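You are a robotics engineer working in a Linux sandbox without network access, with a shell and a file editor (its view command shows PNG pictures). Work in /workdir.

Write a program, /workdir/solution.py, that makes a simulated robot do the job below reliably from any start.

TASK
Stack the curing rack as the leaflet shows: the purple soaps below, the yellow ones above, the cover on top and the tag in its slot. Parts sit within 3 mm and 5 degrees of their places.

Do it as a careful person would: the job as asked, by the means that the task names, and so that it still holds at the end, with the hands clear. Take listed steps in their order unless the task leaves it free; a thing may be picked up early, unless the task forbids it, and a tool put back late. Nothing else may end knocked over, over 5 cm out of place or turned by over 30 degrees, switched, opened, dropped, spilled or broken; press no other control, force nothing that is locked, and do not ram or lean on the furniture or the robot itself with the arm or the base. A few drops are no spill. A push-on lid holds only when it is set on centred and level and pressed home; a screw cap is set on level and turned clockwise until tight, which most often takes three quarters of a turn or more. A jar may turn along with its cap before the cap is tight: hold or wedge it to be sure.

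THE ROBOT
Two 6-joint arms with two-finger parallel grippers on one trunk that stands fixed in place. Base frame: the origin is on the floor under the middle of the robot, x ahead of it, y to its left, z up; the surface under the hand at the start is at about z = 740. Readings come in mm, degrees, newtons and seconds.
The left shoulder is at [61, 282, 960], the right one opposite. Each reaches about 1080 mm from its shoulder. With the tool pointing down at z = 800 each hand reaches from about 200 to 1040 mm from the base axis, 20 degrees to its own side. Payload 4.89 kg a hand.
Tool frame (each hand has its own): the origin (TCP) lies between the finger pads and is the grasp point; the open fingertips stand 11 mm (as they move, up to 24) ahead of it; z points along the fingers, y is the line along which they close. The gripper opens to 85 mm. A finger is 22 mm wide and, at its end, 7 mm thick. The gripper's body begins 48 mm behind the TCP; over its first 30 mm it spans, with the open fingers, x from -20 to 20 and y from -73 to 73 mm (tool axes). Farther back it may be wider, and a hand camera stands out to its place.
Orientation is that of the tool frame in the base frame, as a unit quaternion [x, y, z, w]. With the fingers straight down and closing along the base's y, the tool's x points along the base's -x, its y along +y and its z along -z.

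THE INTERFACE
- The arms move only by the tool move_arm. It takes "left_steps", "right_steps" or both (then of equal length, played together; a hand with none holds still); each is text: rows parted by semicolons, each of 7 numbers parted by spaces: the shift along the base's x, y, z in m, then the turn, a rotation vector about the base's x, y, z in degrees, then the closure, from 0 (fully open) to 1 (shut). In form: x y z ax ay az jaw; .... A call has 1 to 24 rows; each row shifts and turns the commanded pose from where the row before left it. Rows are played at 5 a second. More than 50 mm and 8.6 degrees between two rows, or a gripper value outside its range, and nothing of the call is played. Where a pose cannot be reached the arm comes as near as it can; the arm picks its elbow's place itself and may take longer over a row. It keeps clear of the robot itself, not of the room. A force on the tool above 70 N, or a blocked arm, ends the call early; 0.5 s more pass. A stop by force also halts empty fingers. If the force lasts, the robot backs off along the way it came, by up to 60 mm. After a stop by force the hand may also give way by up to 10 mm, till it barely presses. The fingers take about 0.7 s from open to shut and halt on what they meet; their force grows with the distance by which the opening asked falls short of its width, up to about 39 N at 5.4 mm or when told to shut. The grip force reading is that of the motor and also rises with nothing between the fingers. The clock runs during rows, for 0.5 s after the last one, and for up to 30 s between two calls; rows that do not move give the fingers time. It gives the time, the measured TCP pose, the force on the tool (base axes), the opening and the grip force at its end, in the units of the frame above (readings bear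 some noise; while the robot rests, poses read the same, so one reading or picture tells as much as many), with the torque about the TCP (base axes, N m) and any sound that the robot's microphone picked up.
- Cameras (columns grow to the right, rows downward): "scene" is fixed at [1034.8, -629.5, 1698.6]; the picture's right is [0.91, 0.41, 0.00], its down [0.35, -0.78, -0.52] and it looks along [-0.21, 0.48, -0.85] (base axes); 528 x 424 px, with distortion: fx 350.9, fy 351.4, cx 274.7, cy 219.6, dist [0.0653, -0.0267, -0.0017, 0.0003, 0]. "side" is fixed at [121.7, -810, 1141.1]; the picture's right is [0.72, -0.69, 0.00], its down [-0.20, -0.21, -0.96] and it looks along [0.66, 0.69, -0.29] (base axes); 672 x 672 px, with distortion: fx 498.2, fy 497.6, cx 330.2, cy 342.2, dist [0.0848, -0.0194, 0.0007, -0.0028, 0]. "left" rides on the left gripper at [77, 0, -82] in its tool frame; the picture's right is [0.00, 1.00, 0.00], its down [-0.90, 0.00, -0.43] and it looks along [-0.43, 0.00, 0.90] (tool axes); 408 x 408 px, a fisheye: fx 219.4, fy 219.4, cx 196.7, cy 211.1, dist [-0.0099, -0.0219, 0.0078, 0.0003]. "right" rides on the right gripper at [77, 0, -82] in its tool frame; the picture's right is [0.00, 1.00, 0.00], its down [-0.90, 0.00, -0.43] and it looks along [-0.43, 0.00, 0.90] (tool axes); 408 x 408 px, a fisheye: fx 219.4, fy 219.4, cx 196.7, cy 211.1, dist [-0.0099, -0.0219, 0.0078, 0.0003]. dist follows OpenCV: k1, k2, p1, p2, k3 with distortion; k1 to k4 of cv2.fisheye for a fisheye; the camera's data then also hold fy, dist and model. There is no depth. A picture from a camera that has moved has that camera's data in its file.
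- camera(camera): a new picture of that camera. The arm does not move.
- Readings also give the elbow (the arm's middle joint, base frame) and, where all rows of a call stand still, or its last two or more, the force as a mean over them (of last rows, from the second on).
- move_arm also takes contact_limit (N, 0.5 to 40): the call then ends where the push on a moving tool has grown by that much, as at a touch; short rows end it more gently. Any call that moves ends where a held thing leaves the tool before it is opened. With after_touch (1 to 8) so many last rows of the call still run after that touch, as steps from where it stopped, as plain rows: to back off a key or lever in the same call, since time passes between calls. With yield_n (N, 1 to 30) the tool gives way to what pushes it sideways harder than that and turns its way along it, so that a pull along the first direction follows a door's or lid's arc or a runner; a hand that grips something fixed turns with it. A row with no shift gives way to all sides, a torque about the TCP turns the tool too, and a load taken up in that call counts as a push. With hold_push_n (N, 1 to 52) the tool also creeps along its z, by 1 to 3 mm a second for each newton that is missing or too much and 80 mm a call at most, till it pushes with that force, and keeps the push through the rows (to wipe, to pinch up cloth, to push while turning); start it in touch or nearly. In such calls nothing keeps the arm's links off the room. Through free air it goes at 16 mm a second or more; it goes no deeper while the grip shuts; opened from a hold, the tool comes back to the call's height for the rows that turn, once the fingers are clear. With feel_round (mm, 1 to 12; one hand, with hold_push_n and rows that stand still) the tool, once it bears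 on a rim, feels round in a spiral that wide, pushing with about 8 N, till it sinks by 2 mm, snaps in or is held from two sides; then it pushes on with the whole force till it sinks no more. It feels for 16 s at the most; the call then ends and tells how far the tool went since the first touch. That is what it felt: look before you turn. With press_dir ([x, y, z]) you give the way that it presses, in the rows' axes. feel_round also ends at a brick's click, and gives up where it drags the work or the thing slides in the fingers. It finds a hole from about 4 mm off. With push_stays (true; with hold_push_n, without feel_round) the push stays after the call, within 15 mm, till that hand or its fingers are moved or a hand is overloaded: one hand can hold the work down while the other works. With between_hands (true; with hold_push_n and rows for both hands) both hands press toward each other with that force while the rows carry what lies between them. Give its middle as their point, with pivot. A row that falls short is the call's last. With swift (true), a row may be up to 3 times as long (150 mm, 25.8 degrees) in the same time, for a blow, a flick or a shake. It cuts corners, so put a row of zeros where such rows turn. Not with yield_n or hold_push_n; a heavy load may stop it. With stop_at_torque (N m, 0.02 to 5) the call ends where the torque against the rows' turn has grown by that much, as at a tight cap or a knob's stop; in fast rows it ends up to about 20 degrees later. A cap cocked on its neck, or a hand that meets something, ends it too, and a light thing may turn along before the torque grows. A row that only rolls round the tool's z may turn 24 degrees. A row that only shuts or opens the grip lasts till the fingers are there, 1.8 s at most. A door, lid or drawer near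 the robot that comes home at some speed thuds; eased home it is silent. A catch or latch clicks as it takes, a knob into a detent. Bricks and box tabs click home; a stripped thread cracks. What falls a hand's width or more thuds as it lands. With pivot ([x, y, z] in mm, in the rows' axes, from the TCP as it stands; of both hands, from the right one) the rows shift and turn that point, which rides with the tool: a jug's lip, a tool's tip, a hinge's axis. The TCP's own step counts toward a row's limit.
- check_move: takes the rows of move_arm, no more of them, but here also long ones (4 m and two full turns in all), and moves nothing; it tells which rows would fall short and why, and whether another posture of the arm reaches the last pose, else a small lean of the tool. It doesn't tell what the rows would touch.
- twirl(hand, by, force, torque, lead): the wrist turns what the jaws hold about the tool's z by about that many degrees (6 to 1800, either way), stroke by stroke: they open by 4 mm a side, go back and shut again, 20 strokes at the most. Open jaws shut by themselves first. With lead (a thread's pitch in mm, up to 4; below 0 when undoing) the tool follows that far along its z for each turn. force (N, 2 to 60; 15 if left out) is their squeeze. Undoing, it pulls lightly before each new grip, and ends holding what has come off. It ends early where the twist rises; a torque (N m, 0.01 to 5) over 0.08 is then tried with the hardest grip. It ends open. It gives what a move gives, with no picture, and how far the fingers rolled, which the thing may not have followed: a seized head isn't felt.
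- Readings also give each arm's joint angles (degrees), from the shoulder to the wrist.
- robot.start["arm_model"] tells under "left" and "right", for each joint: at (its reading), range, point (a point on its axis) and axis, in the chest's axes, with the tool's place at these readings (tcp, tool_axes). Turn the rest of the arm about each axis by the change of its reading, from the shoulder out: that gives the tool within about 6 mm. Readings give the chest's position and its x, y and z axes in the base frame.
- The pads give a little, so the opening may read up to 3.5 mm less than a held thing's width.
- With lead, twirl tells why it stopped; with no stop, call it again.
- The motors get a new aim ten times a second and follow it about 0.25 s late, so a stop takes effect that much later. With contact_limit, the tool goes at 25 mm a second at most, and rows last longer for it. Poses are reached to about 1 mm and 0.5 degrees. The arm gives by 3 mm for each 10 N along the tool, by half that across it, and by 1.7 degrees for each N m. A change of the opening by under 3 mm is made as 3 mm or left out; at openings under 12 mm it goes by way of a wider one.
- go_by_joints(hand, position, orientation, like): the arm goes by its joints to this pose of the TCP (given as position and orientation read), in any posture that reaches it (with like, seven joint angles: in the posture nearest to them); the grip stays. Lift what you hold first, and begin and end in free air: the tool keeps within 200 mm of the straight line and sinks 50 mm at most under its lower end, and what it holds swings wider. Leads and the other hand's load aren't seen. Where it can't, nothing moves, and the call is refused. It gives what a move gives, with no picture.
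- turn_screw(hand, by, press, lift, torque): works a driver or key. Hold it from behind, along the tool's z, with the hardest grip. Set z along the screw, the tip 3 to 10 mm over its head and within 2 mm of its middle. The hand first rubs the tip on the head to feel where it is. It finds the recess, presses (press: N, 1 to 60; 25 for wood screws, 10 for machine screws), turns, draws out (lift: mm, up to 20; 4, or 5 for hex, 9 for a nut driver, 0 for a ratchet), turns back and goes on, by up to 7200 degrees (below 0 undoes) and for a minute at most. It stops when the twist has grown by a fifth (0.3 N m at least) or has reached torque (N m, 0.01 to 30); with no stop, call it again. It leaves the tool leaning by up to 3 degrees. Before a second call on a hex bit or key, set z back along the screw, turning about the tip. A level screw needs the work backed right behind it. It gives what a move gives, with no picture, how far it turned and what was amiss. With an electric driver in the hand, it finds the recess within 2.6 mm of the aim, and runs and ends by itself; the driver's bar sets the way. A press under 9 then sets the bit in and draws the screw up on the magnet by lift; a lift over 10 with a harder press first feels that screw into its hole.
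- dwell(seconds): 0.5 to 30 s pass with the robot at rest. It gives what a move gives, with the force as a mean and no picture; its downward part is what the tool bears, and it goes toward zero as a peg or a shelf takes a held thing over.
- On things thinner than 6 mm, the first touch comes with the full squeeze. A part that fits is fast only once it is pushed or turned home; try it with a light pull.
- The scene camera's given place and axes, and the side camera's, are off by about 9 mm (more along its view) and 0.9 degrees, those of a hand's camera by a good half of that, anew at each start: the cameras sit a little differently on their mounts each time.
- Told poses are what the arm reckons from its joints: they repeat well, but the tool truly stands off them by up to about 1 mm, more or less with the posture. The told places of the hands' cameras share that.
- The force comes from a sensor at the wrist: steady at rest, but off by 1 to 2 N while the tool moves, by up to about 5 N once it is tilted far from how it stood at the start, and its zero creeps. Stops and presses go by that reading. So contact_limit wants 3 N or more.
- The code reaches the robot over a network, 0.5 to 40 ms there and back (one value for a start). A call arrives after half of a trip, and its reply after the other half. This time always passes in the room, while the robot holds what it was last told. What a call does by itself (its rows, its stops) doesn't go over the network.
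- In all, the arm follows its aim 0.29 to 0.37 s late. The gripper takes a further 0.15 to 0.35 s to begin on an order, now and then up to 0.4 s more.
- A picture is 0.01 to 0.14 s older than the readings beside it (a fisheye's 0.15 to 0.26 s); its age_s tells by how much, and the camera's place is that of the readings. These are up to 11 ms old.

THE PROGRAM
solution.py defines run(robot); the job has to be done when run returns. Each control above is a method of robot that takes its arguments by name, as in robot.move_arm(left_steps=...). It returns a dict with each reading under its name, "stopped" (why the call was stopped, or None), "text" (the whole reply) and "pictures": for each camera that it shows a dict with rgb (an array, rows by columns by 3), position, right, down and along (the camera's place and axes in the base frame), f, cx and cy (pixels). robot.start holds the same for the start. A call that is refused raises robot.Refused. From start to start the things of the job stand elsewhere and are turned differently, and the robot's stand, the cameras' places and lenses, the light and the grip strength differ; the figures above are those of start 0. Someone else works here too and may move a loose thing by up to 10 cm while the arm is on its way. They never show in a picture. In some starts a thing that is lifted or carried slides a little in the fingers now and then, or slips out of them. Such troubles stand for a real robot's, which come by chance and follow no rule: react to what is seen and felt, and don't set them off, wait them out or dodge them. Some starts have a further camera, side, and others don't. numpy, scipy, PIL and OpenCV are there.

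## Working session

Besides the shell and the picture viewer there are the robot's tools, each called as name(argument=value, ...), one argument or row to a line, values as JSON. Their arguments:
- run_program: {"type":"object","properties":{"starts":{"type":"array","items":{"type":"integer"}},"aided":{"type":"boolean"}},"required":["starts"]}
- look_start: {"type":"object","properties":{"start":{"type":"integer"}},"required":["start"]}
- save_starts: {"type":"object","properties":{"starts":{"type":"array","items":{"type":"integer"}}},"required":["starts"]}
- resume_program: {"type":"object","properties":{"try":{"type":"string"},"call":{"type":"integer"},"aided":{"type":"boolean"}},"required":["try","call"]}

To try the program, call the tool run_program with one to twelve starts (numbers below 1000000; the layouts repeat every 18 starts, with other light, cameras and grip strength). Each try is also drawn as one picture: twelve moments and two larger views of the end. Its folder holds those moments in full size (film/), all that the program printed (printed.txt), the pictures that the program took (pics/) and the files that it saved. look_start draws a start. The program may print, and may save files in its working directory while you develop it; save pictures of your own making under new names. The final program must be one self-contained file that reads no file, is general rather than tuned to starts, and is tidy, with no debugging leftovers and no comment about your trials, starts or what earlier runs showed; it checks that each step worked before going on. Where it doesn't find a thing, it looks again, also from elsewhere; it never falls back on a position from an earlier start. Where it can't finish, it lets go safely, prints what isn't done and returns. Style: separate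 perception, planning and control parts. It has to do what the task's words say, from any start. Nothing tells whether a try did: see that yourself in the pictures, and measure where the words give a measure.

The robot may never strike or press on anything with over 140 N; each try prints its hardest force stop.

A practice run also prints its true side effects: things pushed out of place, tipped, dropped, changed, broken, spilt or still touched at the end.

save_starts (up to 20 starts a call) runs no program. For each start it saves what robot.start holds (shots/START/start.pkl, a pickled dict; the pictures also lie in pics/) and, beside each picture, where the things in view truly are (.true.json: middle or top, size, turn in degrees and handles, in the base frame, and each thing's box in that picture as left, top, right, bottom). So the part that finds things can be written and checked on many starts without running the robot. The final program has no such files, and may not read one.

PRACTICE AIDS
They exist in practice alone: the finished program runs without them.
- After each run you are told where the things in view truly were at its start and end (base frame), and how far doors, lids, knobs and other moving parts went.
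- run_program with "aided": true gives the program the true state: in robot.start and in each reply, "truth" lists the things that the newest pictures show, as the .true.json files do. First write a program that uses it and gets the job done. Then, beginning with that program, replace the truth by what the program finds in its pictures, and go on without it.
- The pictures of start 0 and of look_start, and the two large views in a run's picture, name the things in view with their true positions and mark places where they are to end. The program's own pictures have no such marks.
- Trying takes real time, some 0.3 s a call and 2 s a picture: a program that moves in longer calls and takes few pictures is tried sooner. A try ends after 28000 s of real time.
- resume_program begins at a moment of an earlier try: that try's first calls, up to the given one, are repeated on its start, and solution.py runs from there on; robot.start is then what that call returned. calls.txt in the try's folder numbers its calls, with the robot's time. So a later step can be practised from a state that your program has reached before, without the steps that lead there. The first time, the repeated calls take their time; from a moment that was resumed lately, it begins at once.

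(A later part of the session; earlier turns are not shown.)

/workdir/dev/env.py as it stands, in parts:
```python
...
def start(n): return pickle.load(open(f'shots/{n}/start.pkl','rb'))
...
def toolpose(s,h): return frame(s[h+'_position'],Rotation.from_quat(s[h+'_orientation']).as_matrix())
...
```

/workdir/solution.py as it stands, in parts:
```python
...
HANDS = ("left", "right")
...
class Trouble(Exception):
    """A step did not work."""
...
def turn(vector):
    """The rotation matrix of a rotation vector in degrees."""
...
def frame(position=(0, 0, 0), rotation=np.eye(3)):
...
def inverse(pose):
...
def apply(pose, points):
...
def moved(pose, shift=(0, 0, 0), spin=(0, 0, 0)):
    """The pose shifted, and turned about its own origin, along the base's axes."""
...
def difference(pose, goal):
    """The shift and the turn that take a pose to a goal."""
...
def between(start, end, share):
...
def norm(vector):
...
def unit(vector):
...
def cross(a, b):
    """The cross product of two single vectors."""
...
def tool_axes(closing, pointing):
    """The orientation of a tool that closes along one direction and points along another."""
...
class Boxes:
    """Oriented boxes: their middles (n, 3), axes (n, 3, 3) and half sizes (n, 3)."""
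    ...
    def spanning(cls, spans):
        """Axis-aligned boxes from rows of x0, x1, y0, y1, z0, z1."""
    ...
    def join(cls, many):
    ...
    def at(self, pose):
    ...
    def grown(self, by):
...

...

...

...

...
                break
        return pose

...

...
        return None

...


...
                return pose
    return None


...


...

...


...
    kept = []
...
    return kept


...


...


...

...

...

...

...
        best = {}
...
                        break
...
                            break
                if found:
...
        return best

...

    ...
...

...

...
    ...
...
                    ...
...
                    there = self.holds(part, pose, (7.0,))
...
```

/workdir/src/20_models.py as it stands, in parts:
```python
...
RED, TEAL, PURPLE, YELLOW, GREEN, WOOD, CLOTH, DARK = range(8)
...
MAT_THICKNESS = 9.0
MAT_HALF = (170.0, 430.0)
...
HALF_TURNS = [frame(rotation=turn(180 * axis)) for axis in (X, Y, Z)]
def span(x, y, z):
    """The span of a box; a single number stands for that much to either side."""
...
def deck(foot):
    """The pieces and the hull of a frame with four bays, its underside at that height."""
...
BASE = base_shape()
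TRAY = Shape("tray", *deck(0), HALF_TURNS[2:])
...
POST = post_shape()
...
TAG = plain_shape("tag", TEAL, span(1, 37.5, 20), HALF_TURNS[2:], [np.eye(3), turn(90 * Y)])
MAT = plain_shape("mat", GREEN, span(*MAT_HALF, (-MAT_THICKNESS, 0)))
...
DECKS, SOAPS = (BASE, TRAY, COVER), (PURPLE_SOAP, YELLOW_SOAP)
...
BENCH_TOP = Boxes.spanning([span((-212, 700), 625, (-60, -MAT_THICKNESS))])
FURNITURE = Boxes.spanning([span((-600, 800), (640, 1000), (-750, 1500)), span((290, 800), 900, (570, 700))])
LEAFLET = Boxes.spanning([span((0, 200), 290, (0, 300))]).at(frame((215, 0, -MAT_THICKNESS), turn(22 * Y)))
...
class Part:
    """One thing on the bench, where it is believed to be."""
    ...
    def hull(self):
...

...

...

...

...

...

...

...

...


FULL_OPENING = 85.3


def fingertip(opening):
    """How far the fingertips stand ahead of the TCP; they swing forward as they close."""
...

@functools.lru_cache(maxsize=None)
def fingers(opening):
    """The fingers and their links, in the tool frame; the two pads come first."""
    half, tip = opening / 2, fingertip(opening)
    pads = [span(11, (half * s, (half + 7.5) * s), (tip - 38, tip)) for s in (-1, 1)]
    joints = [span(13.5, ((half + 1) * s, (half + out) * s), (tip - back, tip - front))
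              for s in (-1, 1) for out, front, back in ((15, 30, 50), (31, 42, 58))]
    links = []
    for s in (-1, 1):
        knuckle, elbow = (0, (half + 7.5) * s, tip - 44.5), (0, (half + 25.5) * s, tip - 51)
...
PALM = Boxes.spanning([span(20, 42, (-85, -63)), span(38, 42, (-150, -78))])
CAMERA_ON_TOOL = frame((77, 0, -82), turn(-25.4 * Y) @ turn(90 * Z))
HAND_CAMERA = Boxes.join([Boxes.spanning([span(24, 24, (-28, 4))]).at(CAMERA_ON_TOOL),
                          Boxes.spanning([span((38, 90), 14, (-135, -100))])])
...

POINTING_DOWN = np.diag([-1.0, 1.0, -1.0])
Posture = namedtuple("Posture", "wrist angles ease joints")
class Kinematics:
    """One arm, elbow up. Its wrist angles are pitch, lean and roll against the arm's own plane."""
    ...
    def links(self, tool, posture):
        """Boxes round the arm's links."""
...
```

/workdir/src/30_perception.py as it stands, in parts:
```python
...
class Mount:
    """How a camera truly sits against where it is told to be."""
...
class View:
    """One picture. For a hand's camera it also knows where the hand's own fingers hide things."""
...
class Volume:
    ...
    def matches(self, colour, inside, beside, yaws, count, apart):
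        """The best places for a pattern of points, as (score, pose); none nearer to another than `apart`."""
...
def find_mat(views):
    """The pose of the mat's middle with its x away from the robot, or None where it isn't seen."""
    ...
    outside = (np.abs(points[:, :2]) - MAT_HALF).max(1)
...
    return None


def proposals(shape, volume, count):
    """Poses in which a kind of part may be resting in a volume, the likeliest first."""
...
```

```bash
cd /workdir && python3 - <<'EOF'
p='src/30_perception.py'; s=open(p).read()
i=s.index("    (score, pose), = volume.matches(GREEN"); j=s.index("def proposals(")
s=s[:i]+'''    for score, pose in volume.matches(GREEN, points[(outside < -8) & (outside > -70)][:300],
                                      points[outside > 8][:300], np.arange(-90, 90, 1.5), 6, 300):
        if score > 0.2 and norm(pose[:2, 3]) < 1050:
            return pose if pose[:2, 0] @ pose[:2, 3] > 0 else pose @ HALF_TURNS[2]
    return None


'''+s[j:]
open(p,'w').write(s)
p='src/20_models.py'; s=open(p).read()
s=s.replace('''POINTING_DOWN = np''','''

@functools.lru_cache(maxsize=None)
def gripper(*openings):
    """The room that the hand takes at these openings, with a margin round its body and its camera."""
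    return Boxes.join([*map(fingers, openings), PALM.grown(3), HAND_CAMERA.grown(4)])


POINTING_DOWN = np''')
s=s.replace('''FULL_OPENING = 85.3
''','''class Bench:
    """What is believed to be on the bench: the mat, the kit's parts and the stands they came in."""

    def __init__(self, mat_pose):
        self.mat = Part(MAT, mat_pose)
        self.parts, self.stands = [], []
        self.seated = {}

    def all(self, shape):
        return [part for part in self.parts if part.shape is shape]

    def loose(self, shape):
        return [part for part in self.all(shape) if part not in self.seated.values()]

    def deck_of(self, seat):
        return self.all(seat.deck)[0]

    def place_of(self, seat):
        return self.deck_of(seat).pose @ frame(seat.place)

    def things(self, without=()):
        return [part for part in self.parts + self.stands if part not in without]

    def obstacles(self, without=()):
        """Boxes round everything that a hand must not touch."""
        fixed = Boxes.join([self.mat.shape.hull.grown((4, 4, 0)), BENCH_TOP, FURNITURE, LEAFLET])
        return Boxes.join([fixed.at(self.mat.pose), *(part.hull() for part in self.things(without))])


FULL_OPENING = 85.3
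''')
open(p,'w').write(s)
EOF
cat > src/40_planning.py <<'EOF'
# ======================================================================================
# Planning: viewpoints, ways, grasps and the moves that bring a part to its place
# ======================================================================================

class Space:
    """The room that one arm has among the obstacles, with what it carries (in the tool frame)."""

    LINK_MARGIN = 12.0

    def __init__(self, kinematics, obstacles, hand, load=None):
        self.kinematics, self.obstacles, self.hand, self.load = kinematics, obstacles, hand, load

    def gap(self, tool, enough=15.0):
        """The least distance from the obstacles, up to `enough`."""
        moving = [self.hand.at(tool), self.kinematics.links(tool, self.kinematics.posture(tool)).grown(self.LINK_MARGIN)]
        if self.load is not None:
            moving.append(self.load.at(tool))
        return Boxes.join(moving).gap(self.obstacles, enough)

    def raised(self, tool, height):
        """The pose at no less than a height, drawn in towards the shoulder as far as its reach demands."""
        pose = moved(tool, max(0.0, height - tool[2, 3]) * Z)
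        wrist, angles, ease, _ = self.kinematics.posture(pose)
        least = min(0.0, self.kinematics.posture(tool).ease) - 1e-6
        inward = unit((self.kinematics.shoulder - wrist) * (1, 1, 0))
        for distance in range(0, 300, 10):
            pose = self.kinematics.tool(wrist + distance * inward, angles, pose[2, 3])
            if self.kinematics.posture(pose).ease >= least:
                break
        return pose

    def leg(self, start, end):
        """Poses from one to another, with the wrist on a straight line and its angles changing evenly."""
        a, b = self.kinematics.posture(start), self.kinematics.posture(end)
        travel = max(norm(b.wrist - a.wrist), norm(end[:3, 3] - start[:3, 3]))
        count = int(np.ceil(max(travel / 20, np.abs(b.angles - a.angles).sum() / 4) - 0.01))
        return [self.kinematics.tool(a.wrist + s * (b.wrist - a.wrist), a.angles + s * (b.angles - a.angles),
                                     start[2, 3] + s * (end[2, 3] - start[2, 3]))
                for s in np.linspace(0, 1, count + 1)[1:]]

    def way(self, start, goal):
        """The lowest free way from pose to pose as a list of legs, or None."""
        at_start, at_goal = self.gap(start), self.gap(goal)
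        low = min(start[2, 3], goal[2, 3])
        for wanted, rise in itertools.product((15.0, 6.0), range(0, 330, 30)):
            corners = [start, self.raised(start, low + rise), self.raised(goal, low + rise), goal]
            legs = [self.leg(a, b) for a, b in zip(corners, corners[1:])]
            needed = np.minimum(wanted, (at_start, wanted, at_goal)) - 0.5
            if all(self.kinematics.posture(pose).ease > -10 and self.gap(pose) >= least
                   for n in (1, 0, 2) for pose, least in zip(legs[n], itertools.repeat(needed[n]))):
                return [leg for leg in legs if leg]
        return None

    def effort(self, start, goal):
        a, b = self.kinematics.posture(start), self.kinematics.posture(goal)
        return norm(b.wrist - a.wrist) / 400 + np.abs(b.angles - a.angles).sum() / 150


def looking(eye, target, twist):
    """The pose of a tool whose camera, from a place, has a target in the clear above the fingers."""
    pointing = unit(target - eye)
    closing = unit(cross(pointing, turn(twist * Z) @ -X - Z * 1e-3 + pointing * (pointing @ X) * 0))
    axes = tool_axes(closing, pointing)
    return frame(eye - axes @ CAMERA_ON_TOOL[:3, 3], axes)


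def viewpoint(space, now, eye, target, twists=range(-180, 180, 30), stray=200):
    """A free pose from which to look at a target, with the camera as near to a place as can be."""
    inward = unit((space.kinematics.shoulder - eye) * (1, 1, 0))
    for drawn_in, lifted in sorted(itertools.product(range(0, stray + 1, 40), (0, 50, 100)), key=sum):
        poses = [looking(eye + drawn_in * inward + lifted * Z, target, twist) for twist in twists]
        for pose in sorted(poses, key=lambda p: space.effort(now, p)):
            if space.kinematics.posture(pose).ease > 3 and space.gap(pose, 30) >= 30:
                return pose
    return None


def parking(space, target):
    """Poses, drawn back from the bench, in which an idle arm can wait: the farthest from a target first."""
    kinematics = space.kinematics
    poses = [kinematics.tool(kinematics.shoulder + turn(angle * Z) @ (reach, kinematics.offset, 0), (0, 0, 0), 1030)
             for angle in range(-20, 21, 10) for reach in (400, 480)]
    return sorted((pose for pose in poses if space.gap(pose, 60) >= 60), key=lambda p: -norm(p[:3, 3] - target))


Grasp = namedtuple("Grasp", "pose width cost")


def grasps_round(shape, closing, width, spots, tilts, depths, cost=0.0):
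    """Grasps that close along one axis of a part, tilted about it, with the fingertips so deep past a spot."""
    down = -Z if closing[2] == 0 else -Y
    for (rank, spot), tilt, (shallow, depth), side in itertools.product(
            enumerate(spots), tilts, enumerate(depths), (1, -1)):
        pointing = turn(tilt * closing) @ down
        pose = frame(spot + (depth - fingertip(width)) * pointing, tool_axes(side * closing, pointing))
        if Boxes.join([fingers(round(width + 8))[2:], PALM, HAND_CAMERA]).at(pose).gap(shape.hull, 3) > 2:
            yield Grasp(pose, width, cost + 0.35 * rank + 0.25 * shallow)


def distinct(shape, grasps):
    """The grasps without those that a symmetry of the part turns into one another."""
    kept = []
    for grasp in sorted(grasps, key=lambda g: g.cost):
        twins = np.array([alike @ grasp.pose for alike in shape.alike])
        if all(np.abs(twins - other.pose).max((1, 2)).min() > 0.01 for other in kept):
            kept.append(grasp)
    return kept


@functools.lru_cache(maxsize=None)
def grasps_of(shape):
    tilts, origin = range(-45, 46, 15), np.zeros(3)
    if shape in SOAPS:
        quarter = (0, 15, 25, 35, 45, 55, 65, 75, 90)
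        families = [(Y, 26.0, [origin], quarter, (0, -8)),
                    (X, 80.0, [origin, 12 * Z], quarter, (7, 0, -6), 0.4),
                    (Z, 58.0, [origin, 18 * X, -18 * X], quarter[:6], (7, 0, -6), 0.4)]
    elif shape is POST:
        families = [(Y, 20.0, [22 * Z, 6 * Z], (0, 15, 30, 45, 55, 70, 90), (14, 6, 0))]
    elif shape is TAG:
        families = [(X, 2.0, [2 * Z], tilts, (0, -5))]
    elif shape is TRAY:
        families = [(X, 25.5, [38.75 * X + 10 * Z], tilts, (6, 3, 0, -3))]
    else:
        families = [(X, 18.0, [36 * Z], tilts, (6, 3, 0, -3))]
    grasps = itertools.chain(*(grasps_round(shape, *family) for family in families))
    return distinct(shape, [grasp for grasp in grasps
                            if fingers(round(grasp.width + 8))[:2].at(grasp.pose).gap(shape.hull, 3) > 2])


def clear_opening(grasp, play):
    """The opening at which the fingers pass a part with so much play a side."""
    return min(FULL_OPENING, max(grasp.width + 2 * play, 14.0))


def lifting_way(tool):
    """Up, as nearly as the fingers can go without sweeping sideways."""
    return unit(Z - tool[2, 1] * tool[:3, 1])


Hold = namedtuple("Hold", "hand grasp tool opening cost")
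Move = namedtuple("Move", "part pick place seat")


class Planner:
    """Chooses hands and grasps. A hold is a grasp of one hand on a part that rests in some pose."""

    LEAST_GAP = 1.5
    HOVER = 30.0

    def __init__(self, bench, kinematics):
        self.bench, self.kinematics = bench, kinematics

    def holds(self, part, pose, plays):
        """For each hand and grasp, the best free hold on a part in a pose; `plays`: wanted beside the pads."""
        obstacles = self.bench.obstacles(without=[part])
        turns = part.shape.alike
        if part.shape is POST:
            turns = [alike @ frame(rotation=turn(angle * Z)) for alike in turns for angle in range(0, 360, 15)]
        best = {}
        for number, grasp in enumerate(grasps_of(part.shape)):
            tools = [tool for tool in (pose @ alike @ grasp.pose for alike in turns)
                     if tool[2, 2] < -0.35 and abs(tool[2, 1]) < 0.45]
            for hand, kinematics in self.kinematics.items():
                found = None
                for strain, tool in sorted(((self._strain(kinematics, t), t) for t in tools), key=lambda x: x[0]):
                    if strain == np.inf or (found and found.cost <= strain):
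                        break
                    for rank, play in enumerate(plays):
                        opening = clear_opening(grasp, play)
                        space = Space(kinematics, obstacles, gripper(round(grasp.width), round(opening)))
                        gap = space.gap(tool, 6.0)
                        cost = strain + 0.5 * rank + 0.12 * (6.0 - gap)
                        if gap >= self.LEAST_GAP:
                            if not found or cost < found.cost:
                                found = Hold(hand, grasp, tool, opening, cost)
                            break
                if found:
                    best[hand, number] = found
        return best

    def _strain(self, kinematics, tool):
        """What a pose and the hover above it ask of an arm; infinite where it can't take them."""
        posture = kinematics.posture(tool)
        if posture.ease < 2:
            return np.inf
        ease = min(posture.ease, kinematics.posture(moved(tool, 2 * self.HOVER * Z)).ease)
        if ease < 0:
            return np.inf
        tilt = np.degrees(np.arccos(np.clip(-tool[2, 2], -1, 1)))
        return (tilt / 50) ** 2 + max(0.0, 15 - ease) / 15 + abs(posture.angles[2]) / 400

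    def picks(self, part):
        return self.holds(part, part.pose, (7.0, 4.0))

    def places(self, part, pose):
        return self.holds(part, pose, (4.0,))

    @staticmethod
    def pair(picks, places):
        """The cheapest pick and place with the same hand and grasp, as (cost, pick, place), or None."""
        pairs = [(picks[key].cost + places[key].cost + picks[key].grasp.cost, picks[key], places[key])
                 for key in picks.keys() & places.keys()]
        return min(pairs, key=lambda pair: pair[0], default=None)

    def next_move(self, seats):
        """The next move towards filling one of the seats, or None."""
        parts = self.bench.loose(seats[0].shape)
        picks = {part: self.picks(part) for part in parts}
        places = {seat: self.places(parts[0], self.bench.place_of(seat)) for seat in seats} if parts else {}
        moves = []
        for part, seat in itertools.product(parts, seats):
            pair = self.pair(picks[part], places[seat])
            if pair:
                distance = norm(part.position - self.bench.place_of(seat)[:3, 3])
                moves.append((pair[0] + distance / 500, Move(part, *pair[1:], seat)))
        if moves:
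            return min(moves, key=lambda move: move[0])[1]
        return self._regrasp(picks, places)

    def free_spots(self, part):
        """Poses in which a part could be set down in the open, the nearest to it and to the rack first."""
        mat, others = self.bench.mat.pose, self.bench.obstacles(without=[part])[2:]
        radius = norm(part.shape.size[:2]) / 2
        rack = self.bench.all(BASE)[0].position
        spots = []
        for x, y in itertools.product(range(-140, 141, 35), range(-560, 561, 35)):
            inside = min(MAT_HALF[0] - abs(x), MAT_HALF[1] - abs(y))
            if abs(inside) > radius + 8:
                spot = mat @ frame((x, y, 0 if inside > 0 else -MAT_THICKNESS))
                room = Boxes.spanning([span(0.8 * radius, 0.8 * radius, (1, 60))]).at(spot).gap(others, 50)
                if room > 12:
                    spots.append((norm(spot[:3, 3] - rack) + norm(spot[:3, 3] - part.position) / 2 - 6 * room, spot))
        return [spot for _, spot in sorted(spots, key=lambda s: s[0])]

    def _regrasp(self, picks, places):
        """A move that sets a part down where a hand can take it as one of the seats needs."""
        for part in sorted((part for part in picks if picks[part]), key=lambda p: -len(picks[p])):
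            stances = part.shape.stances[:1 if part.shape is POST else 2]
            for spot in self.free_spots(part)[:12]:
                moves = []
                for stance, yaw in itertools.product(stances, range(0, 180, 30)):
                    pose = spot @ frame(rotation=turn(yaw * Z)) @ stance
                    there = self.picks(Part(part.shape, pose)) if False else self.holds(part, pose, (7.0,))
                    first = self.pair(picks[part], there)
                    onward = [pair[0] for pair in (self.pair(there, held) for held in places.values()) if pair]
                    if first and onward:
                        moves.append((first[0] + min(onward), Move(part, *first[1:], None)))
                if moves:
                    return min(moves, key=lambda move: move[0])[1]
        return None


EOF
python3 - <<'EOF'
p='/workdir/src/40_planning.py'; s=open(p).read()
s=s.replace("closing = unit(cross(pointing, turn(twist * Z) @ -X - Z * 1e-3 + pointing * (pointing @ X) * 0))","closing = unit(cross(pointing, turn(twist * Z) @ -X))")
s=s.replace("self.picks(Part(part.shape, pose)) if False else self.holds(part, pose, (7.0,))","self.holds(part, pose, (7.0,))")
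open(p,'w').write(s)
EOF
cat > src/50_control.py <<'EOF'
# ======================================================================================
# Control: one arm's motions and pictures
# ======================================================================================

class Arm:
    """Moves one hand, keeps track of its commanded pose and takes its pictures."""

    MOST_ROWS = 24

    def __init__(self, robot, hand):
        self.robot, self.hand, self.readings = robot, hand, robot.start
        chest = frame(robot.start["chest position"], np.array(robot.start["chest axes"], float).T)
        self.kinematics = Kinematics(robot.start["arm_model"][hand], chest)
        self.mount = Mount()
        self.aim = self.tool
        self.closure = float(np.clip(1 - self.opening / FULL_OPENING, 0, 1))
        self.load, self.grip = None, None

    def reading(self, name):
        return np.array(self.readings[f"{self.hand}_{name}"], float)

    @property
    def tool(self):
        return frame(self.reading("position"), Rotation.from_quat(self.reading("orientation")).as_matrix())

    @property
    def opening(self):
        return float(self.reading("grip_width"))

    def body(self):
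        """Boxes round the arm and its hand as they stand."""
        tool = self.tool
        return Boxes.join([self.kinematics.links(tool, self.kinematics.posture(tool)),
                           gripper(round(self.opening)).at(tool)])

    def carry(self, part):
        """From now on the part goes with the hand, as it lies in it now."""
        self.load, self.grip = part, None if part is None else inverse(self.tool) @ part.pose

    def play(self, poses, **options):
        """Plays one row for each pose. Returns why the robot stopped early, or None."""
        for first in range(0, len(poses), self.MOST_ROWS):
            rows = []
            for pose in poses[first:first + self.MOST_ROWS]:
                shift, spin = difference(self.aim, pose)
                rows.append(" ".join(f"{value:.6f}" for value in (*shift / 1000, *spin, self.closure)))
                self.aim = pose
            self.readings = self.robot.move_arm(**{f"{self.hand}_steps": ";".join(rows)}, **options)
            shift, spin = difference(self.aim, self.tool)
            if self.readings["stopped"] or norm(shift) > 5 or norm(spin) > 3:
                self.aim = self.tool
            if self.load is not None:
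                self.load.pose = self.tool @ self.grip
            if self.readings["stopped"]:
                return self.readings["stopped"]
        return None

    def follow(self, legs):
        """Travels along legs of closely spaced poses, easing in and out of each."""
        poses, last = [], self.aim
        for leg in legs:
            marks = [last] + leg
            count = int(np.ceil(len(leg) * (0.85 if self.load is None else 1.2))) + 1
            for share in np.linspace(0, 1, count + 1)[1:]:
                along = len(leg) * (1 - np.cos(np.pi * share)) / 2
                n = min(int(along), len(leg) - 1)
                poses.append(between(marks[n], marks[n + 1], along - n))
            last = leg[-1]
            poses.append(last)
        return self.play(poses + [last] * 2)

    def slide(self, goal, step=12.0, limit=None):
        """Goes straight to a pose, so many mm a row; with a limit it stops at a touch of that force."""
        shift, spin = difference(self.aim, goal)
        count = max(1, int(np.ceil(max(norm(shift) / step, norm(spin) / 3))))
        poses = [between(self.aim, goal, share) for share in np.linspace(0, 1, count + 1)[1:]]
        return self.play(poses + [goal] * 2, **({} if limit is None else {"contact_limit": limit}))

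    def set_opening(self, opening):
        self.closure = float(np.clip((FULL_OPENING - opening) / 85.6, 0, 1)) if opening > 0 else 1.0
        self.play([self.aim] * 5)

    def view(self):
        picture = self.robot.camera(camera=self.hand)["pictures"][self.hand]
        return View(picture, self.mount, self.tool, self.opening)


EOF
cat > src/60_job.py <<'EOF'
# ======================================================================================
# Control: the job
# ======================================================================================

class Job:
    def __init__(self, robot):
        self.robot = robot
        self.arms = {hand: Arm(robot, hand) for hand in HANDS}
        self.bench = None

    def other(self, arm):
        return next(other for other in self.arms.values() if other is not arm)

    def space(self, arm, opening=None):
        obstacles = Boxes.join([self.bench.obstacles(without=[arm.load]), self.other(arm).body().grown(15)])
        load = None if arm.load is None else arm.load.shape.hull.at(arm.grip)
        return Space(arm.kinematics, obstacles, gripper(round(arm.opening if opening is None else opening)), load)

    def travel(self, arm, goal):
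        legs = self.space(arm).way(arm.aim, goal)
        if legs is None:
            raise Trouble(f"the {arm.hand} arm has no free way")
        stopped = arm.follow(legs)
        if stopped:
            raise Trouble(f"the {arm.hand} arm was stopped on its way: {stopped}")

    def park(self, arm):
        poses = parking(self.space(arm), self.bench.mat.position)
        if poses and norm(poses[0][:3, 3] - arm.aim[:3, 3]) > 100:
            self.travel(arm, poses[0])

    def look(self, arm, eye, target, **options):
        """A view of a target from about a place, or None where the arm has no such viewpoint."""
        space = self.space(arm)
        pose = viewpoint(space, arm.aim, eye, target, **options)
        if pose is None or space.way(arm.aim, pose) is None:
            return None
        self.travel(arm, pose)
        return arm.view()

    def nearer(self, point):
        return min(self.arms.values(), key=lambda arm: norm((arm.kinematics.shoulder - point)[:2]))

    def survey(self):
        mat, views = self.bench.mat.pose, []
        stations = [((x, y, 290), (aim, 0.95 * y, 0)) for n, y in enumerate((400, 240, 80, -80, -240, -400))
                    for x, aim in ((-230, -90), (40, 60))[::1 if n % 2 else -1]]
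        for arm in self.arms.values():
            mine = [(apply(mat, eye), apply(mat, target)) for eye, target in stations
                    if self.nearer(apply(mat, (0, eye[1], 0))) is arm]
            if mine:
                self.park(self.other(arm))
            views += filter(None, (self.look(arm, eye, target) for eye, target in mine))
        return views

    def calibrate(self, arm, deck):
        self.park(self.other(arm))
        views = []
        for twist in (-120, -75, -30, 15, 60, 105):
            eye = deck.position + turn(twist * Z) @ (-70 if twist % 2 else -20, 0, 230)
            views += filter(None, [self.look(arm, eye, deck.position, twists=(twist, twist - 20, twist + 20))])
        return views


def run(robot):
    job = Job(robot)
    views = [View(picture, job.arms[name].mount, job.arms[name].tool) if name in HANDS else View(picture, Mount())
             for name, picture in robot.start["pictures"].items()]
    job.bench = Bench(find_mat(views))
    job.survey()
    for arm in job.arms.values():
        job.calibrate(arm, Part(BASE, job.bench.mat.pose))
EOF
cat > dev/tail.py <<'EOF'


# ---- dev logging ----
import pickle as _pk, time as _tm
_n=[0]
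_view=Arm.view
def _v(self):
    picture = self.robot.camera(camera=self.hand)["pictures"][self.hand]
    _pk.dump(dict(picture=picture,hand=self.hand,tool=self.tool,opening=self.opening,mount=self.mount.error.copy(),clock=self.readings['clock']),open(f'v{_n[0]:03d}.pkl','wb'))
    v=View(picture, self.mount, self.tool, self.opening); v.n=_n[0]; _n[0]+=1
    return v
Arm.view=_v
EOF
cat > dev/build.sh <<'EOF'
#!/bin/bash
cd /workdir; cat src/*.py > solution.py; [ "$1" = final ] || cat dev/tail.py >> solution.py; python3 -c "import ast;ast.parse(open('solution.py').read())"; wc -l solution.py
EOF
chmod +x dev/build.sh; dev/build.sh
cat > dev/fake.py <<'EOF'
exec(open('dev/env.py').read())
class Fake:
    """kinematic stand-in: follows rows exactly"""
    def __init__(s,n):
        s.start=start(n); s.r={k:v for k,v in s.start.items()}; s.T={h:toolpose(s.start,h) for h in HANDS}; s.calls=0; s.rows=0
    def move_arm(s,**k):
        s.calls+=1
        for h in HANDS:
            for row in (k.get(h+'_steps') or '').split(';'):
                if not row: continue
                v=np.array(row.split(),float); assert norm(v[:3])<=.05 and norm(v[3:6])<=8.6,v; s.rows+=1
                s.T[h]=moved(s.T[h],v[:3]*1000,v[3:6]); s.r[h+'_grip_width']=85.3-85.3*v[6]
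            s.r[h+'_position']=s.T[h][:3,3]; s.r[h+'_orientation']=Rotation.from_matrix(s.T[h][:3,:3]).as_quat()
        return dict(s.r)
    def camera(s,camera):
        T=s.T[camera]; print('  pic',camera,T[:3,3].round(),T[:3,2],s.rows); return s.start
if __name__=='__main__':
    for n in map(int,sys.argv[1:]):
        t=time.time(); f=Fake(n); run(f); print(n,f.calls,f.rows,time.time()-t)
EOF
python3 dev/fake.py 5 2
```

```text
1304 solution.py
  pic left [805. 382. 953.] [ 0.33 -0.05 -0.94] 52
  pic left [626. 385. 954.] [ 0.43 -0.06 -0.9 ] 66
  pic left [601. 253. 939.] [ 0.43 -0.04 -0.9 ] 77
  pic left [779. 262. 944.] [ 0.32 -0.08 -0.94] 91
  pic left [754. 122. 944.] [ 0.41 -0.13 -0.9 ] 102
  pic left [601.  95. 938.] [ 0.43 -0.01 -0.9 ] 114
  pic right [718. -63. 993.] [ 0.43  0.01 -0.9 ] 176
  pic right [ 797. -149.  955.] [ 0.48  0.21 -0.85] 195
  pic right [ 781. -233.  937.] [ 0.32  0.11 -0.94] 215
  pic right [ 601. -220.  935.] [ 0.43  0.04 -0.9 ] 229
  pic right [ 601. -377.  934.] [ 0.43  0.06 -0.9 ] 241
  pic right [ 779. -380.  937.] [ 0.32  0.09 -0.94] 255
  pic left [746.  36. 908.] [ 0.39 -0.25 -0.89] 328
  pic left [741.  66. 936.] [ 0.46 -0.38 -0.8 ] 340
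  pic left [767.  55. 955.] [ 0.56 -0.26 -0.79] 358
  pic left [810. 121. 936.] [ 0.51 -0.07 -0.85] 385
  pic left [808. 150. 914.] [ 0.45 -0.13 -0.88] 396
  pic left [755. 115. 890.] [ 0.36  0.05 -0.93] 419
  pic right [764. -62. 887.] [ 0.47  0.25 -0.85] 496
  pic right [748. -36. 902.] [ 0.54  0.09 -0.84] 504
  pic right [789. -58. 922.] [ 0.53  0.26 -0.8 ] 521
  pic right [795. -23. 954.] [ 0.57  0.28 -0.77] 535
  pic right [744.  59. 942.] [ 0.51  0.34 -0.79] 560
  pic right [753.  25. 950.] [ 0.42  0.47 -0.78] 570
5 36 570 1.9927349090576172
  pic left [414. 789. 965.] [ 0.1  0.  -1. ] 47
  pic left [239. 612. 991.] [ 0.35  0.26 -0.9 ] 68Traceback (most recent call last):
  File "/workdir/dev/fake.py", line 19, in <module>
    t=time.time(); f=Fake(n); run(f); print(n,f.calls,f.rows,time.time()-t)
                              ~~~^^^
  File "src/60_job.py", line 70, in run
    job.survey()
    ~~~~~~~~~~^^
  File "src/60_job.py", line 53, in survey
    views += filter(None, (self.look(arm, eye, target) for eye, target in mine))
  File "src/60_job.py", line 53, in <genexpr>
    views += filter(None, (self.look(arm, eye, target) for eye, target in mine))
                           ~~~~~~~~~^^^^^^^^^^^^^^^^^^
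  File "src/60_job.py", line 38, in look
    self.travel(arm, pose)
    ~~~~~~~~~~~^^^^^^^^^^^
  File "src/60_job.py", line 23, in travel
    stopped = arm.follow(legs)
  File "src/50_control.py", line 70, in follow
    return self.play(poses + [last] * 2)
           ~~~~~~~~~^^^^^^^^^^^^^^^^^^^^
  File "src/50_control.py", line 48, in play
    self.readings = self.robot.move_arm(**{f"{self.hand}_steps": ";".join(rows)}, **options)
                    ~~~~~~~~~~~~~~~~~~~^^^^^^^^^^^^^^^^^^^^^^^^^^^^^^^^^^^^^^^^^^^^^^^^^^^^^
  File "/workdir/dev/fake.py", line 11, in move_arm
    v=np.array(row.split(),float); assert norm(v[:3])<=.05 and norm(v[3:6])<=8.6,v; s.rows+=1
                                          ^^^^^^^^^^^^^^^^^^^^^^^^^^^^^^^^^^^^^^
AssertionError: [  0.01  -0.02  -0.01   1.07   3.8  -10.17   0.  ]
```

```bash
cd /workdir && wc -l src/*.py && grep -n "^def \|^class " src/30_perception.py src/20_models.py | awk -F: '{print $3}' | sort | uniq -d; python3 - <<'EOF'
p='src/50_control.py'; s=open(p).read()
i=s.index("    def play(self"); j=s.index("            self.readings = self.robot.move_arm")
s=s[:i]+'''    def play(self, poses, **options):
        """Plays a row for each pose, more for a long step. Returns why the robot stopped early, or None."""
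        steps = []
        for last, pose in zip([self.aim] + poses, poses):
            shift, spin = difference(last, pose)
            count = 1 + int(max(norm(shift) / 48, norm(spin) / 8.4))
            steps += [(shift / count, spin / count)] * count
        for first in range(0, len(steps), self.MOST_ROWS):
            rows = []
            for shift, spin in steps[first:first + self.MOST_ROWS]:
                rows.append(" ".join(f"{value:.6f}" for value in (*shift / 1000, *spin, self.closure)))
                self.aim = moved(self.aim, shift, spin)
'''+s[j:]
open(p,'w').write(s)
EOF
dev/build.sh; python3 dev/fake.py 2 17 | cut -c1-70; for n in 0 1 3 4 6 7 8 9 10 11 12 13 14 15 16; do python3 dev/fake.py $n | tail -1; done
```

```text
   22 src/00_head.py
  150 src/10_geometry.py
  313 src/20_models.py
  395 src/30_perception.py
  253 src/40_planning.py
   87 src/50_control.py
   72 src/60_job.py
 1292 total
1308 solution.py
  pic left [414. 789. 965.] [ 0.1  0.  -1. ] 47
  pic left [239. 612. 991.] [ 0.35  0.26 -0.9 ] 68
  pic left [287. 434. 945.] [ 0.33  0.28 -0.9 ] 92
  pic left [449. 601. 956.] [ 0.08  0.02 -1.  ] 111
  pic left [522. 499. 952.] [ 0.06  0.04 -1.  ] 121
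  pic left [328. 365. 933.] [ 0.32  0.3  -0.9 ] 140
  pic left [440. 254. 933.] [ 0.3   0.32 -0.9 ] 152
  pic left [634. 388. 952.] [ 0.04  0.06 -1.  ] 171
  pic left [717. 305. 953.] [ 0.02  0.08 -1.  ] 181
  pic left [551. 142. 934.] [ 0.28  0.33 -0.9 ] 200
  pic left [639.  44. 931.] [ 0.36  0.28 -0.89] 210
  pic left [775. 284. 944.] [ 0.26  0.03 -0.97] 278
  pic left [577. 414. 904.] [-0.04 -0.08 -1.  ] 345
  pic left [563. 449. 921.] [ 0.08 -0.28 -0.96] 355
  pic left [622. 426. 904.] [ 0.08 -0.04 -1.  ] 376
  pic left [613. 457. 921.] [ 0.28  0.08 -0.96] 393
  pic left [636. 516. 904.] [ 0.04  0.08 -1.  ] 410
  pic left [605. 507. 921.] [-0.08  0.28 -0.96] 429
2 25 452 1.897317886352539
  pic left [743. 269. 957.] [ 0.2  -0.08 -0.98] 46
  pic left [536. 265. 954.] [ 0.43 -0.06 -0.9 ] 62
  pic left [511. 133. 939.] [ 0.43 -0.04 -0.9 ] 73
  pic left [717. 144. 949.] [ 0.2  -0.08 -0.98] 89
  pic left [684.  42. 939.] [ 0.29 -0.14 -0.95] 100
  pic left [500.  17. 932.] [ 0.43 -0.01 -0.9 ] 115
  pic right [ 639. -141.  999.] [ 0.43  0.01 -0.9 ] 178
  pic right [ 746. -218.  947.] [ 0.19  0.06 -0.98] 211
  pic right [ 743. -337.  951.] [ 0.07  0.04 -1.  ] 222
  pic right [ 511. -340.  935.] [ 0.43  0.04 -0.9 ] 241
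  pic right [ 500. -455.  932.] [ 0.43  0.06 -0.9 ] 251
  pic right [ 716. -493.  943.] [ 0.2   0.06 -0.98] 267
  pic left [681. -77. 924.] [ 0.35 -0.32 -0.88] 331
  pic left [687. -56. 936.] [ 0.32 -0.41 -0.86] 338
  pic left [689. -43. 959.] [ 0.51 -0.34 -0.79] 356
  pic left [727.  10. 932.] [ 0.49 -0.12 -0.86] 383
  pic left [745.  27. 919.] [ 0.41 -0.2  -0.89] 390
  pic left [695.  16. 894.] [ 0.32 -0.02 -0.95] 413
  pic right [ 689. -112.  891.] [ 0.11  0.01 -0.99] 489
  pic right [ 698. -121.  908.] [ 0.35 -0.1  -0.93] 508
  pic right [ 751. -141.  913.] [ 0.35  0.11 -0.93] 527
  pic right [764. -99. 934.] [ 0.4   0.15 -0.9 ] 542
  pic right [716. -23. 923.] [ 0.33  0.21 -0.92] 566
  pic right [726. -57. 935.] [ 0.22  0.38 -0.9 ] 577
17 36 577 1.9051275253295898
0 36 578 1.9599483013153076
1 38 652 2.0364904403686523
3 37 629 1.9741344451904297
4 35 572 1.8810203075408936
6 35 570 1.972700595855713
7 39 625 1.9359698295593262
8 39 650 2.0576069355010986
9 37 635 2.01275634765625
10 36 576 1.898397445678711
11 35 583 1.9110844135284424
12 40 693 2.0560386180877686
13 34 569 1.9652395248413086
14 37 620 2.0045177936553955
15 35 565 1.9264311790466309
16 41 706 2.0204241275787354
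```

run_program(
  starts=[0,1,2,4,11,13],
)

```text
start 0: the program ran to its end; ended at 141 s after 60 calls; force stops 0; side effects: none; picture: runs/007_start0/film.png
truly, at the start (base frame, mm): curing rack base middle [796.0, -60.0, 766.0], turned -91.0 degrees; fresh lavender soap middle [771.0, 176.0, 762.0], turned -179.0 degrees; rack post middle [673.0, 37.0, 795.0], turned -91.0 degrees; fresh lavender soap middle [628.0, 297.0, 760.0], turned 179.0 degrees; rack post middle [674.0, 92.0, 795.0], turned -91.0 degrees; fresh lavender soap middle [765.0, 240.0, 778.0], turned -90.0 degrees; rack post middle [675.0, 147.0, 795.0], turned -91.0 degrees; fresh lavender soap middle [766.0, 300.0, 778.0], turned -94.0 degrees; rack post middle [676.0, 202.0, 795.0], turned -91.0 degrees; fresh lemongrass soap middle [808.0, -392.0, 762.0], turned -179.0 degrees; rack post middle [670.0, -153.0, 795.0], turned -91.0 degrees; fresh lemongrass soap middle [756.0, -300.0, 778.0], turned -93.0 degrees; rack post middle [669.0, -208.0, 795.0], turned -91.0 degrees; fresh lemongrass soap middle [662.0, -463.0, 762.0], turned 178.0 degrees; rack post middle [668.0, -263.0, 795.0], turned -91.0 degrees; fresh lemongrass soap middle [760.0, -482.0, 762.0], turned -95.0 degrees
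truly, at the end (base frame, mm): curing rack base middle [796.0, -60.0, 766.0], turned -91.0 degrees; fresh lavender soap middle [771.0, 176.0, 762.0], turned -179.0 degrees; rack post middle [673.0, 37.0, 795.0], turned -91.0 degrees; fresh lavender soap middle [628.0, 297.0, 760.0], turned 179.0 degrees; rack post middle [674.0, 92.0, 795.0], turned -91.0 degrees; fresh lavender soap middle [765.0, 240.0, 778.0], turned -90.0 degrees; rack post middle [675.0, 147.0, 795.0], turned -91.0 degrees; fresh lavender soap middle [766.0, 300.0, 778.0], turned -94.0 degrees; rack post middle [676.0, 202.0, 795.0], turned -91.0 degrees; fresh lemongrass soap middle [808.0, -392.0, 762.0], turned -179.0 degrees; rack post middle [670.0, -153.0, 795.0], turned -91.0 degrees; fresh lemongrass soap middle [756.0, -300.0, 778.0], turned -93.0 degrees; rack post middle [669.0, -208.0, 795.0], turned -91.0 degrees; fresh lemongrass soap middle [662.0, -463.0, 762.0], turned 178.0 degrees; rack post middle [668.0, -263.0, 795.0], turned -91.0 degrees; fresh lemongrass soap middle [760.0, -482.0, 762.0], turned -95.0 degrees

start 1: the program ran to its end; ended at 156 s after 62 calls; force stops 0; side effects: none; picture: runs/007_start1/film.png
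truly, at the start (base frame, mm): curing rack base middle [854.0, -65.0, 766.0], turned -90.0 degrees; fresh lavender soap middle [796.0, 137.0, 762.0], turned 179.0 degrees; rack post middle [730.0, 30.0, 795.0], turned -90.0 degrees; fresh lavender soap middle [701.0, 280.0, 762.0], turned 159.0 degrees; rack post middle [730.0, 85.0, 795.0], turned -90.0 degrees; fresh lavender soap middle [818.0, 235.0, 778.0], turned -89.0 degrees; rack post middle [730.0, 140.0, 795.0], turned -90.0 degrees; fresh lavender soap middle [819.0, 325.0, 762.0], turned 140.0 degrees; rack post middle [730.0, 195.0, 795.0], turned -90.0 degrees; fresh lemongrass soap middle [818.0, -245.0, 778.0], turned -87.0 degrees; rack post middle [730.0, -160.0, 795.0], turned -90.0 degrees; fresh lemongrass soap middle [720.0, -440.0, 762.0], turned 169.0 degrees; rack post middle [730.0, -215.0, 795.0], turned -90.0 degrees; fresh lemongrass soap middle [818.0, -365.0, 778.0], turned -89.0 degrees; rack post middle [730.0, -270.0, 795.0], turned -90.0 degrees; fresh lemongrass soap middle [801.0, -313.0, 762.0], turned 179.0 degrees
truly, at the end (base frame, mm): curing rack base middle [854.0, -65.0, 766.0], turned -90.0 degrees; fresh lavender soap middle [796.0, 137.0, 762.0], turned 179.0 degrees; rack post middle [730.0, 30.0, 795.0], turned -90.0 degrees; fresh lavender soap middle [701.0, 280.0, 762.0], turned 159.0 degrees; rack post middle [730.0, 85.0, 795.0], turned -90.0 degrees; fresh lavender soap middle [818.0, 235.0, 778.0], turned -89.0 degrees; rack post middle [730.0, 140.0, 795.0], turned -90.0 degrees; fresh lavender soap middle [819.0, 325.0, 762.0], turned 140.0 degrees; rack post middle [730.0, 195.0, 795.0], turned -90.0 degrees; fresh lemongrass soap middle [818.0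, -245.0, 778.0], turned -87.0 degrees; rack post middle [730.0, -160.0, 795.0], turned -90.0 degrees; fresh lemongrass soap middle [720.0, -440.0, 762.0], turned 169.0 degrees; rack post middle [730.0, -215.0, 795.0], turned -90.0 degrees; fresh lemongrass soap middle [818.0, -365.0, 778.0], turned -89.0 degrees; rack post middle [730.0, -270.0, 795.0], turned -90.0 degrees; fresh lemongrass soap middle [801.0, -313.0, 762.0], turned 179.0 degrees

start 2: the program ran to its end; ended at 106 s after 43 calls; force stops 0; side effects: none; picture: runs/007_start2/film.png
truly, at the start (base frame, mm): curing rack base middle [588.0, 474.0, 766.0], turned -45.0 degrees; fresh lavender soap middle [436.0, 576.0, 778.0], turned -42.0 degrees; rack post middle [433.0, 454.0, 795.0], turned -45.0 degrees; fresh lavender soap middle [242.0, 603.0, 762.0], turned -174.0 degrees; rack post middle [395.0, 493.0, 795.0], turned -45.0 degrees; fresh lavender soap middle [411.0, 654.0, 762.0], turned -139.0 degrees; rack post middle [356.0, 532.0, 795.0], turned -45.0 degrees; fresh lavender soap middle [309.0, 762.0, 762.0], turned 156.0 degrees; rack post middle [317.0, 571.0, 795.0], turned -45.0 degrees; fresh lemongrass soap middle [689.0, 320.0, 778.0], turned -42.0 degrees; rack post middle [567.0, 319.0, 795.0], turned -45.0 degrees; fresh lemongrass soap middle [732.0, 278.0, 778.0], turned -47.0 degrees; rack post middle [606.0, 280.0, 795.0], turned -45.0 degrees; fresh lemongrass soap middle [701.0, 117.0, 761.0], turned -135.0 degrees; rack post middle [645.0, 241.0, 795.0], turned -45.0 degrees; fresh lemongrass soap middle [839.0, 221.0, 762.0], turned -139.0 degrees
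truly, at the end (base frame, mm): curing rack base middle [588.0, 474.0, 766.0], turned -45.0 degrees; fresh lavender soap middle [436.0, 576.0, 778.0], turned -42.0 degrees; rack post middle [433.0, 454.0, 795.0], turned -45.0 degrees; fresh lavender soap middle [242.0, 603.0, 762.0], turned -174.0 degrees; rack post middle [395.0, 493.0, 795.0], turned -45.0 degrees; fresh lavender soap middle [411.0, 654.0, 762.0], turned -139.0 degrees; rack post middle [356.0, 532.0, 795.0], turned -45.0 degrees; fresh lavender soap middle [309.0, 762.0, 762.0], turned 156.0 degrees; rack post middle [317.0, 571.0, 795.0], turned -45.0 degrees; fresh lemongrass soap middle [689.0, 320.0, 778.0], turned -42.0 degrees; rack post middle [567.0, 319.0, 795.0], turned -45.0 degrees; fresh lemongrass soap middle [732.0, 278.0, 778.0], turned -47.0 degrees; rack post middle [606.0, 280.0, 795.0], turned -45.0 degrees; fresh lemongrass soap middle [701.0, 117.0, 761.0], turned -135.0 degrees; rack post middle [645.0, 241.0, 795.0], turned -45.0 degrees; fresh lemongrass soap middle [839.0, 221.0, 762.0], turned -139.0 degrees

start 4: the program ran to its end; ended at 138 s after 59 calls; force stops 0; side effects: none; picture: runs/007_start4/film.png
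truly, at the start (base frame, mm): curing rack base middle [738.0, -21.0, 766.0], turned -82.0 degrees; fresh lavender soap middle [594.0, 353.0, 762.0], turned 177.0 degrees; rack post middle [630.0, 80.0, 795.0], turned -90.0 degrees; fresh lavender soap middle [718.0, 225.0, 778.0], turned -92.0 degrees; rack post middle [630.0, 135.0, 795.0], turned -90.0 degrees; fresh lavender soap middle [718.0, 285.0, 778.0], turned -89.0 degrees; rack post middle [630.0, 190.0, 795.0], turned -90.0 degrees; fresh lavender soap middle [718.0, 345.0, 778.0], turned -93.0 degrees; rack post middle [630.0, 245.0, 795.0], turned -90.0 degrees; fresh lemongrass soap middle [718.0, -195.0, 778.0], turned -87.0 degrees; rack post middle [630.0, -110.0, 795.0], turned -90.0 degrees; fresh lemongrass soap middle [719.0, -242.0, 762.0], turned 170.0 degrees; rack post middle [630.0, -165.0, 795.0], turned -90.0 degrees; fresh lemongrass soap middle [718.0, -315.0, 778.0], turned -89.0 degrees; rack post middle [630.0, -220.0, 795.0], turned -90.0 degrees; fresh lemongrass soap middle [667.0, -407.0, 762.0], turned -72.0 degrees
truly, at the end (base frame, mm): curing rack base middle [738.0, -21.0, 766.0], turned -82.0 degrees; fresh lavender soap middle [594.0, 353.0, 762.0], turned 177.0 degrees; rack post middle [630.0, 80.0, 795.0], turned -90.0 degrees; fresh lavender soap middle [718.0, 225.0, 778.0], turned -92.0 degrees; rack post middle [630.0, 135.0, 795.0], turned -90.0 degrees; fresh lavender soap middle [718.0, 285.0, 778.0], turned -89.0 degrees; rack post middle [630.0, 190.0, 795.0], turned -90.0 degrees; fresh lavender soap middle [718.0, 345.0, 778.0], turned -93.0 degrees; rack post middle [630.0, 245.0, 795.0], turned -90.0 degrees; fresh lemongrass soap middle [718.0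, -195.0, 778.0], turned -87.0 degrees; rack post middle [630.0, -110.0, 795.0], turned -90.0 degrees; fresh lemongrass soap middle [719.0, -242.0, 762.0], turned 170.0 degrees; rack post middle [630.0, -165.0, 795.0], turned -90.0 degrees; fresh lemongrass soap middle [718.0, -315.0, 778.0], turned -89.0 degrees; rack post middle [630.0, -220.0, 795.0], turned -90.0 degrees; fresh lemongrass soap middle [667.0, -407.0, 762.0], turned -72.0 degrees

start 11: the program ran to its end; ended at 144 s after 59 calls; force stops 0; side effects: none; picture: runs/007_start11/film.png
truly, at the start (base frame, mm): curing rack base middle [854.0, 35.0, 766.0], turned -90.0 degrees; fresh lavender soap middle [797.0, 241.0, 762.0], turned 178.0 degrees; rack post middle [730.0, 130.0, 795.0], turned -90.0 degrees; fresh lavender soap middle [705.0, 394.0, 762.0], turned 163.0 degrees; rack post middle [730.0, 185.0, 795.0], turned -90.0 degrees; fresh lavender soap middle [805.0, 363.0, 762.0], turned 178.0 degrees; rack post middle [730.0, 240.0, 795.0], turned -90.0 degrees; fresh lavender soap middle [820.0, 461.0, 762.0], turned 104.0 degrees; rack post middle [730.0, 295.0, 795.0], turned -90.0 degrees; fresh lemongrass soap middle [706.0, -316.0, 762.0], turned 173.0 degrees; rack post middle [730.0, -60.0, 795.0], turned -90.0 degrees; fresh lemongrass soap middle [754.0, -384.0, 762.0], turned -92.0 degrees; rack post middle [730.0, -115.0, 795.0], turned -90.0 degrees; fresh lemongrass soap middle [818.0, -265.0, 778.0], turned -89.0 degrees; rack post middle [730.0, -170.0, 795.0], turned -90.0 degrees; fresh lemongrass soap middle [685.0, -73.0, 761.0], turned -180.0 degrees
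truly, at the end (base frame, mm): curing rack base middle [854.0, 35.0, 766.0], turned -90.0 degrees; fresh lavender soap middle [797.0, 241.0, 762.0], turned 178.0 degrees; rack post middle [730.0, 130.0, 795.0], turned -90.0 degrees; fresh lavender soap middle [705.0, 394.0, 762.0], turned 163.0 degrees; rack post middle [730.0, 185.0, 795.0], turned -90.0 degrees; fresh lavender soap middle [805.0, 363.0, 762.0], turned 178.0 degrees; rack post middle [730.0, 240.0, 795.0], turned -90.0 degrees; fresh lavender soap middle [820.0, 461.0, 762.0], turned 104.0 degrees; rack post middle [730.0, 295.0, 795.0], turned -90.0 degrees; fresh lemongrass soap middle [706.0, -316.0, 762.0], turned 173.0 degrees; rack post middle [730.0, -60.0, 795.0], turned -90.0 degrees; fresh lemongrass soap middle [754.0, -384.0, 762.0], turned -92.0 degrees; rack post middle [730.0, -115.0, 795.0], turned -90.0 degrees; fresh lemongrass soap middle [818.0, -265.0, 778.0], turned -89.0 degrees; rack post middle [730.0, -170.0, 795.0], turned -90.0 degrees; fresh lemongrass soap middle [685.0, -73.0, 761.0], turned -180.0 degrees

start 13: the program ran to its end; ended at 138 s after 58 calls; force stops 0; side effects: none; picture: runs/007_start13/film.png
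truly, at the start (base frame, mm): curing rack base middle [809.0, 33.0, 766.0], turned -89.0 degrees; fresh lavender soap middle [654.0, 385.0, 762.0], turned -178.0 degrees; rack post middle [682.0, 125.0, 795.0], turned -89.0 degrees; fresh lavender soap middle [753.0, 211.0, 762.0], turned 172.0 degrees; rack post middle [681.0, 180.0, 795.0], turned -89.0 degrees; fresh lavender soap middle [763.0, 362.0, 762.0], turned 172.0 degrees; rack post middle [680.0, 235.0, 795.0], turned -89.0 degrees; fresh lavender soap middle [763.0, 461.0, 762.0], turned 91.0 degrees; rack post middle [678.0, 290.0, 795.0], turned -89.0 degrees; fresh lemongrass soap middle [777.0, -148.0, 778.0], turned -86.0 degrees; rack post middle [687.0, -65.0, 795.0], turned -89.0 degrees; fresh lemongrass soap middle [643.0, -257.0, 760.0], turned -179.0 degrees; rack post middle [688.0, -120.0, 795.0], turned -89.0 degrees; fresh lemongrass soap middle [773.0, -248.0, 762.0], turned 172.0 degrees; rack post middle [690.0, -175.0, 795.0], turned -89.0 degrees; fresh lemongrass soap middle [795.0, -362.0, 762.0], turned -76.0 degrees
truly, at the end (base frame, mm): curing rack base middle [809.0, 33.0, 766.0], turned -89.0 degrees; fresh lavender soap middle [654.0, 385.0, 762.0], turned -178.0 degrees; rack post middle [682.0, 125.0, 795.0], turned -89.0 degrees; fresh lavender soap middle [753.0, 211.0, 762.0], turned 172.0 degrees; rack post middle [681.0, 180.0, 795.0], turned -89.0 degrees; fresh lavender soap middle [763.0, 362.0, 762.0], turned 172.0 degrees; rack post middle [680.0, 235.0, 795.0], turned -89.0 degrees; fresh lavender soap middle [763.0, 461.0, 762.0], turned 91.0 degrees; rack post middle [678.0, 290.0, 795.0], turned -89.0 degrees; fresh lemongrass soap middle [777.0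, -148.0, 778.0], turned -86.0 degrees; rack post middle [687.0, -65.0, 795.0], turned -89.0 degrees; fresh lemongrass soap middle [643.0, -257.0, 760.0], turned -179.0 degrees; rack post middle [688.0, -120.0, 795.0], turned -89.0 degrees; fresh lemongrass soap middle [773.0, -248.0, 762.0], turned 172.0 degrees; rack post middle [690.0, -175.0, 795.0], turned -89.0 degrees; fresh lemongrass soap middle [795.0, -362.0, 762.0], turned -76.0 degrees
```

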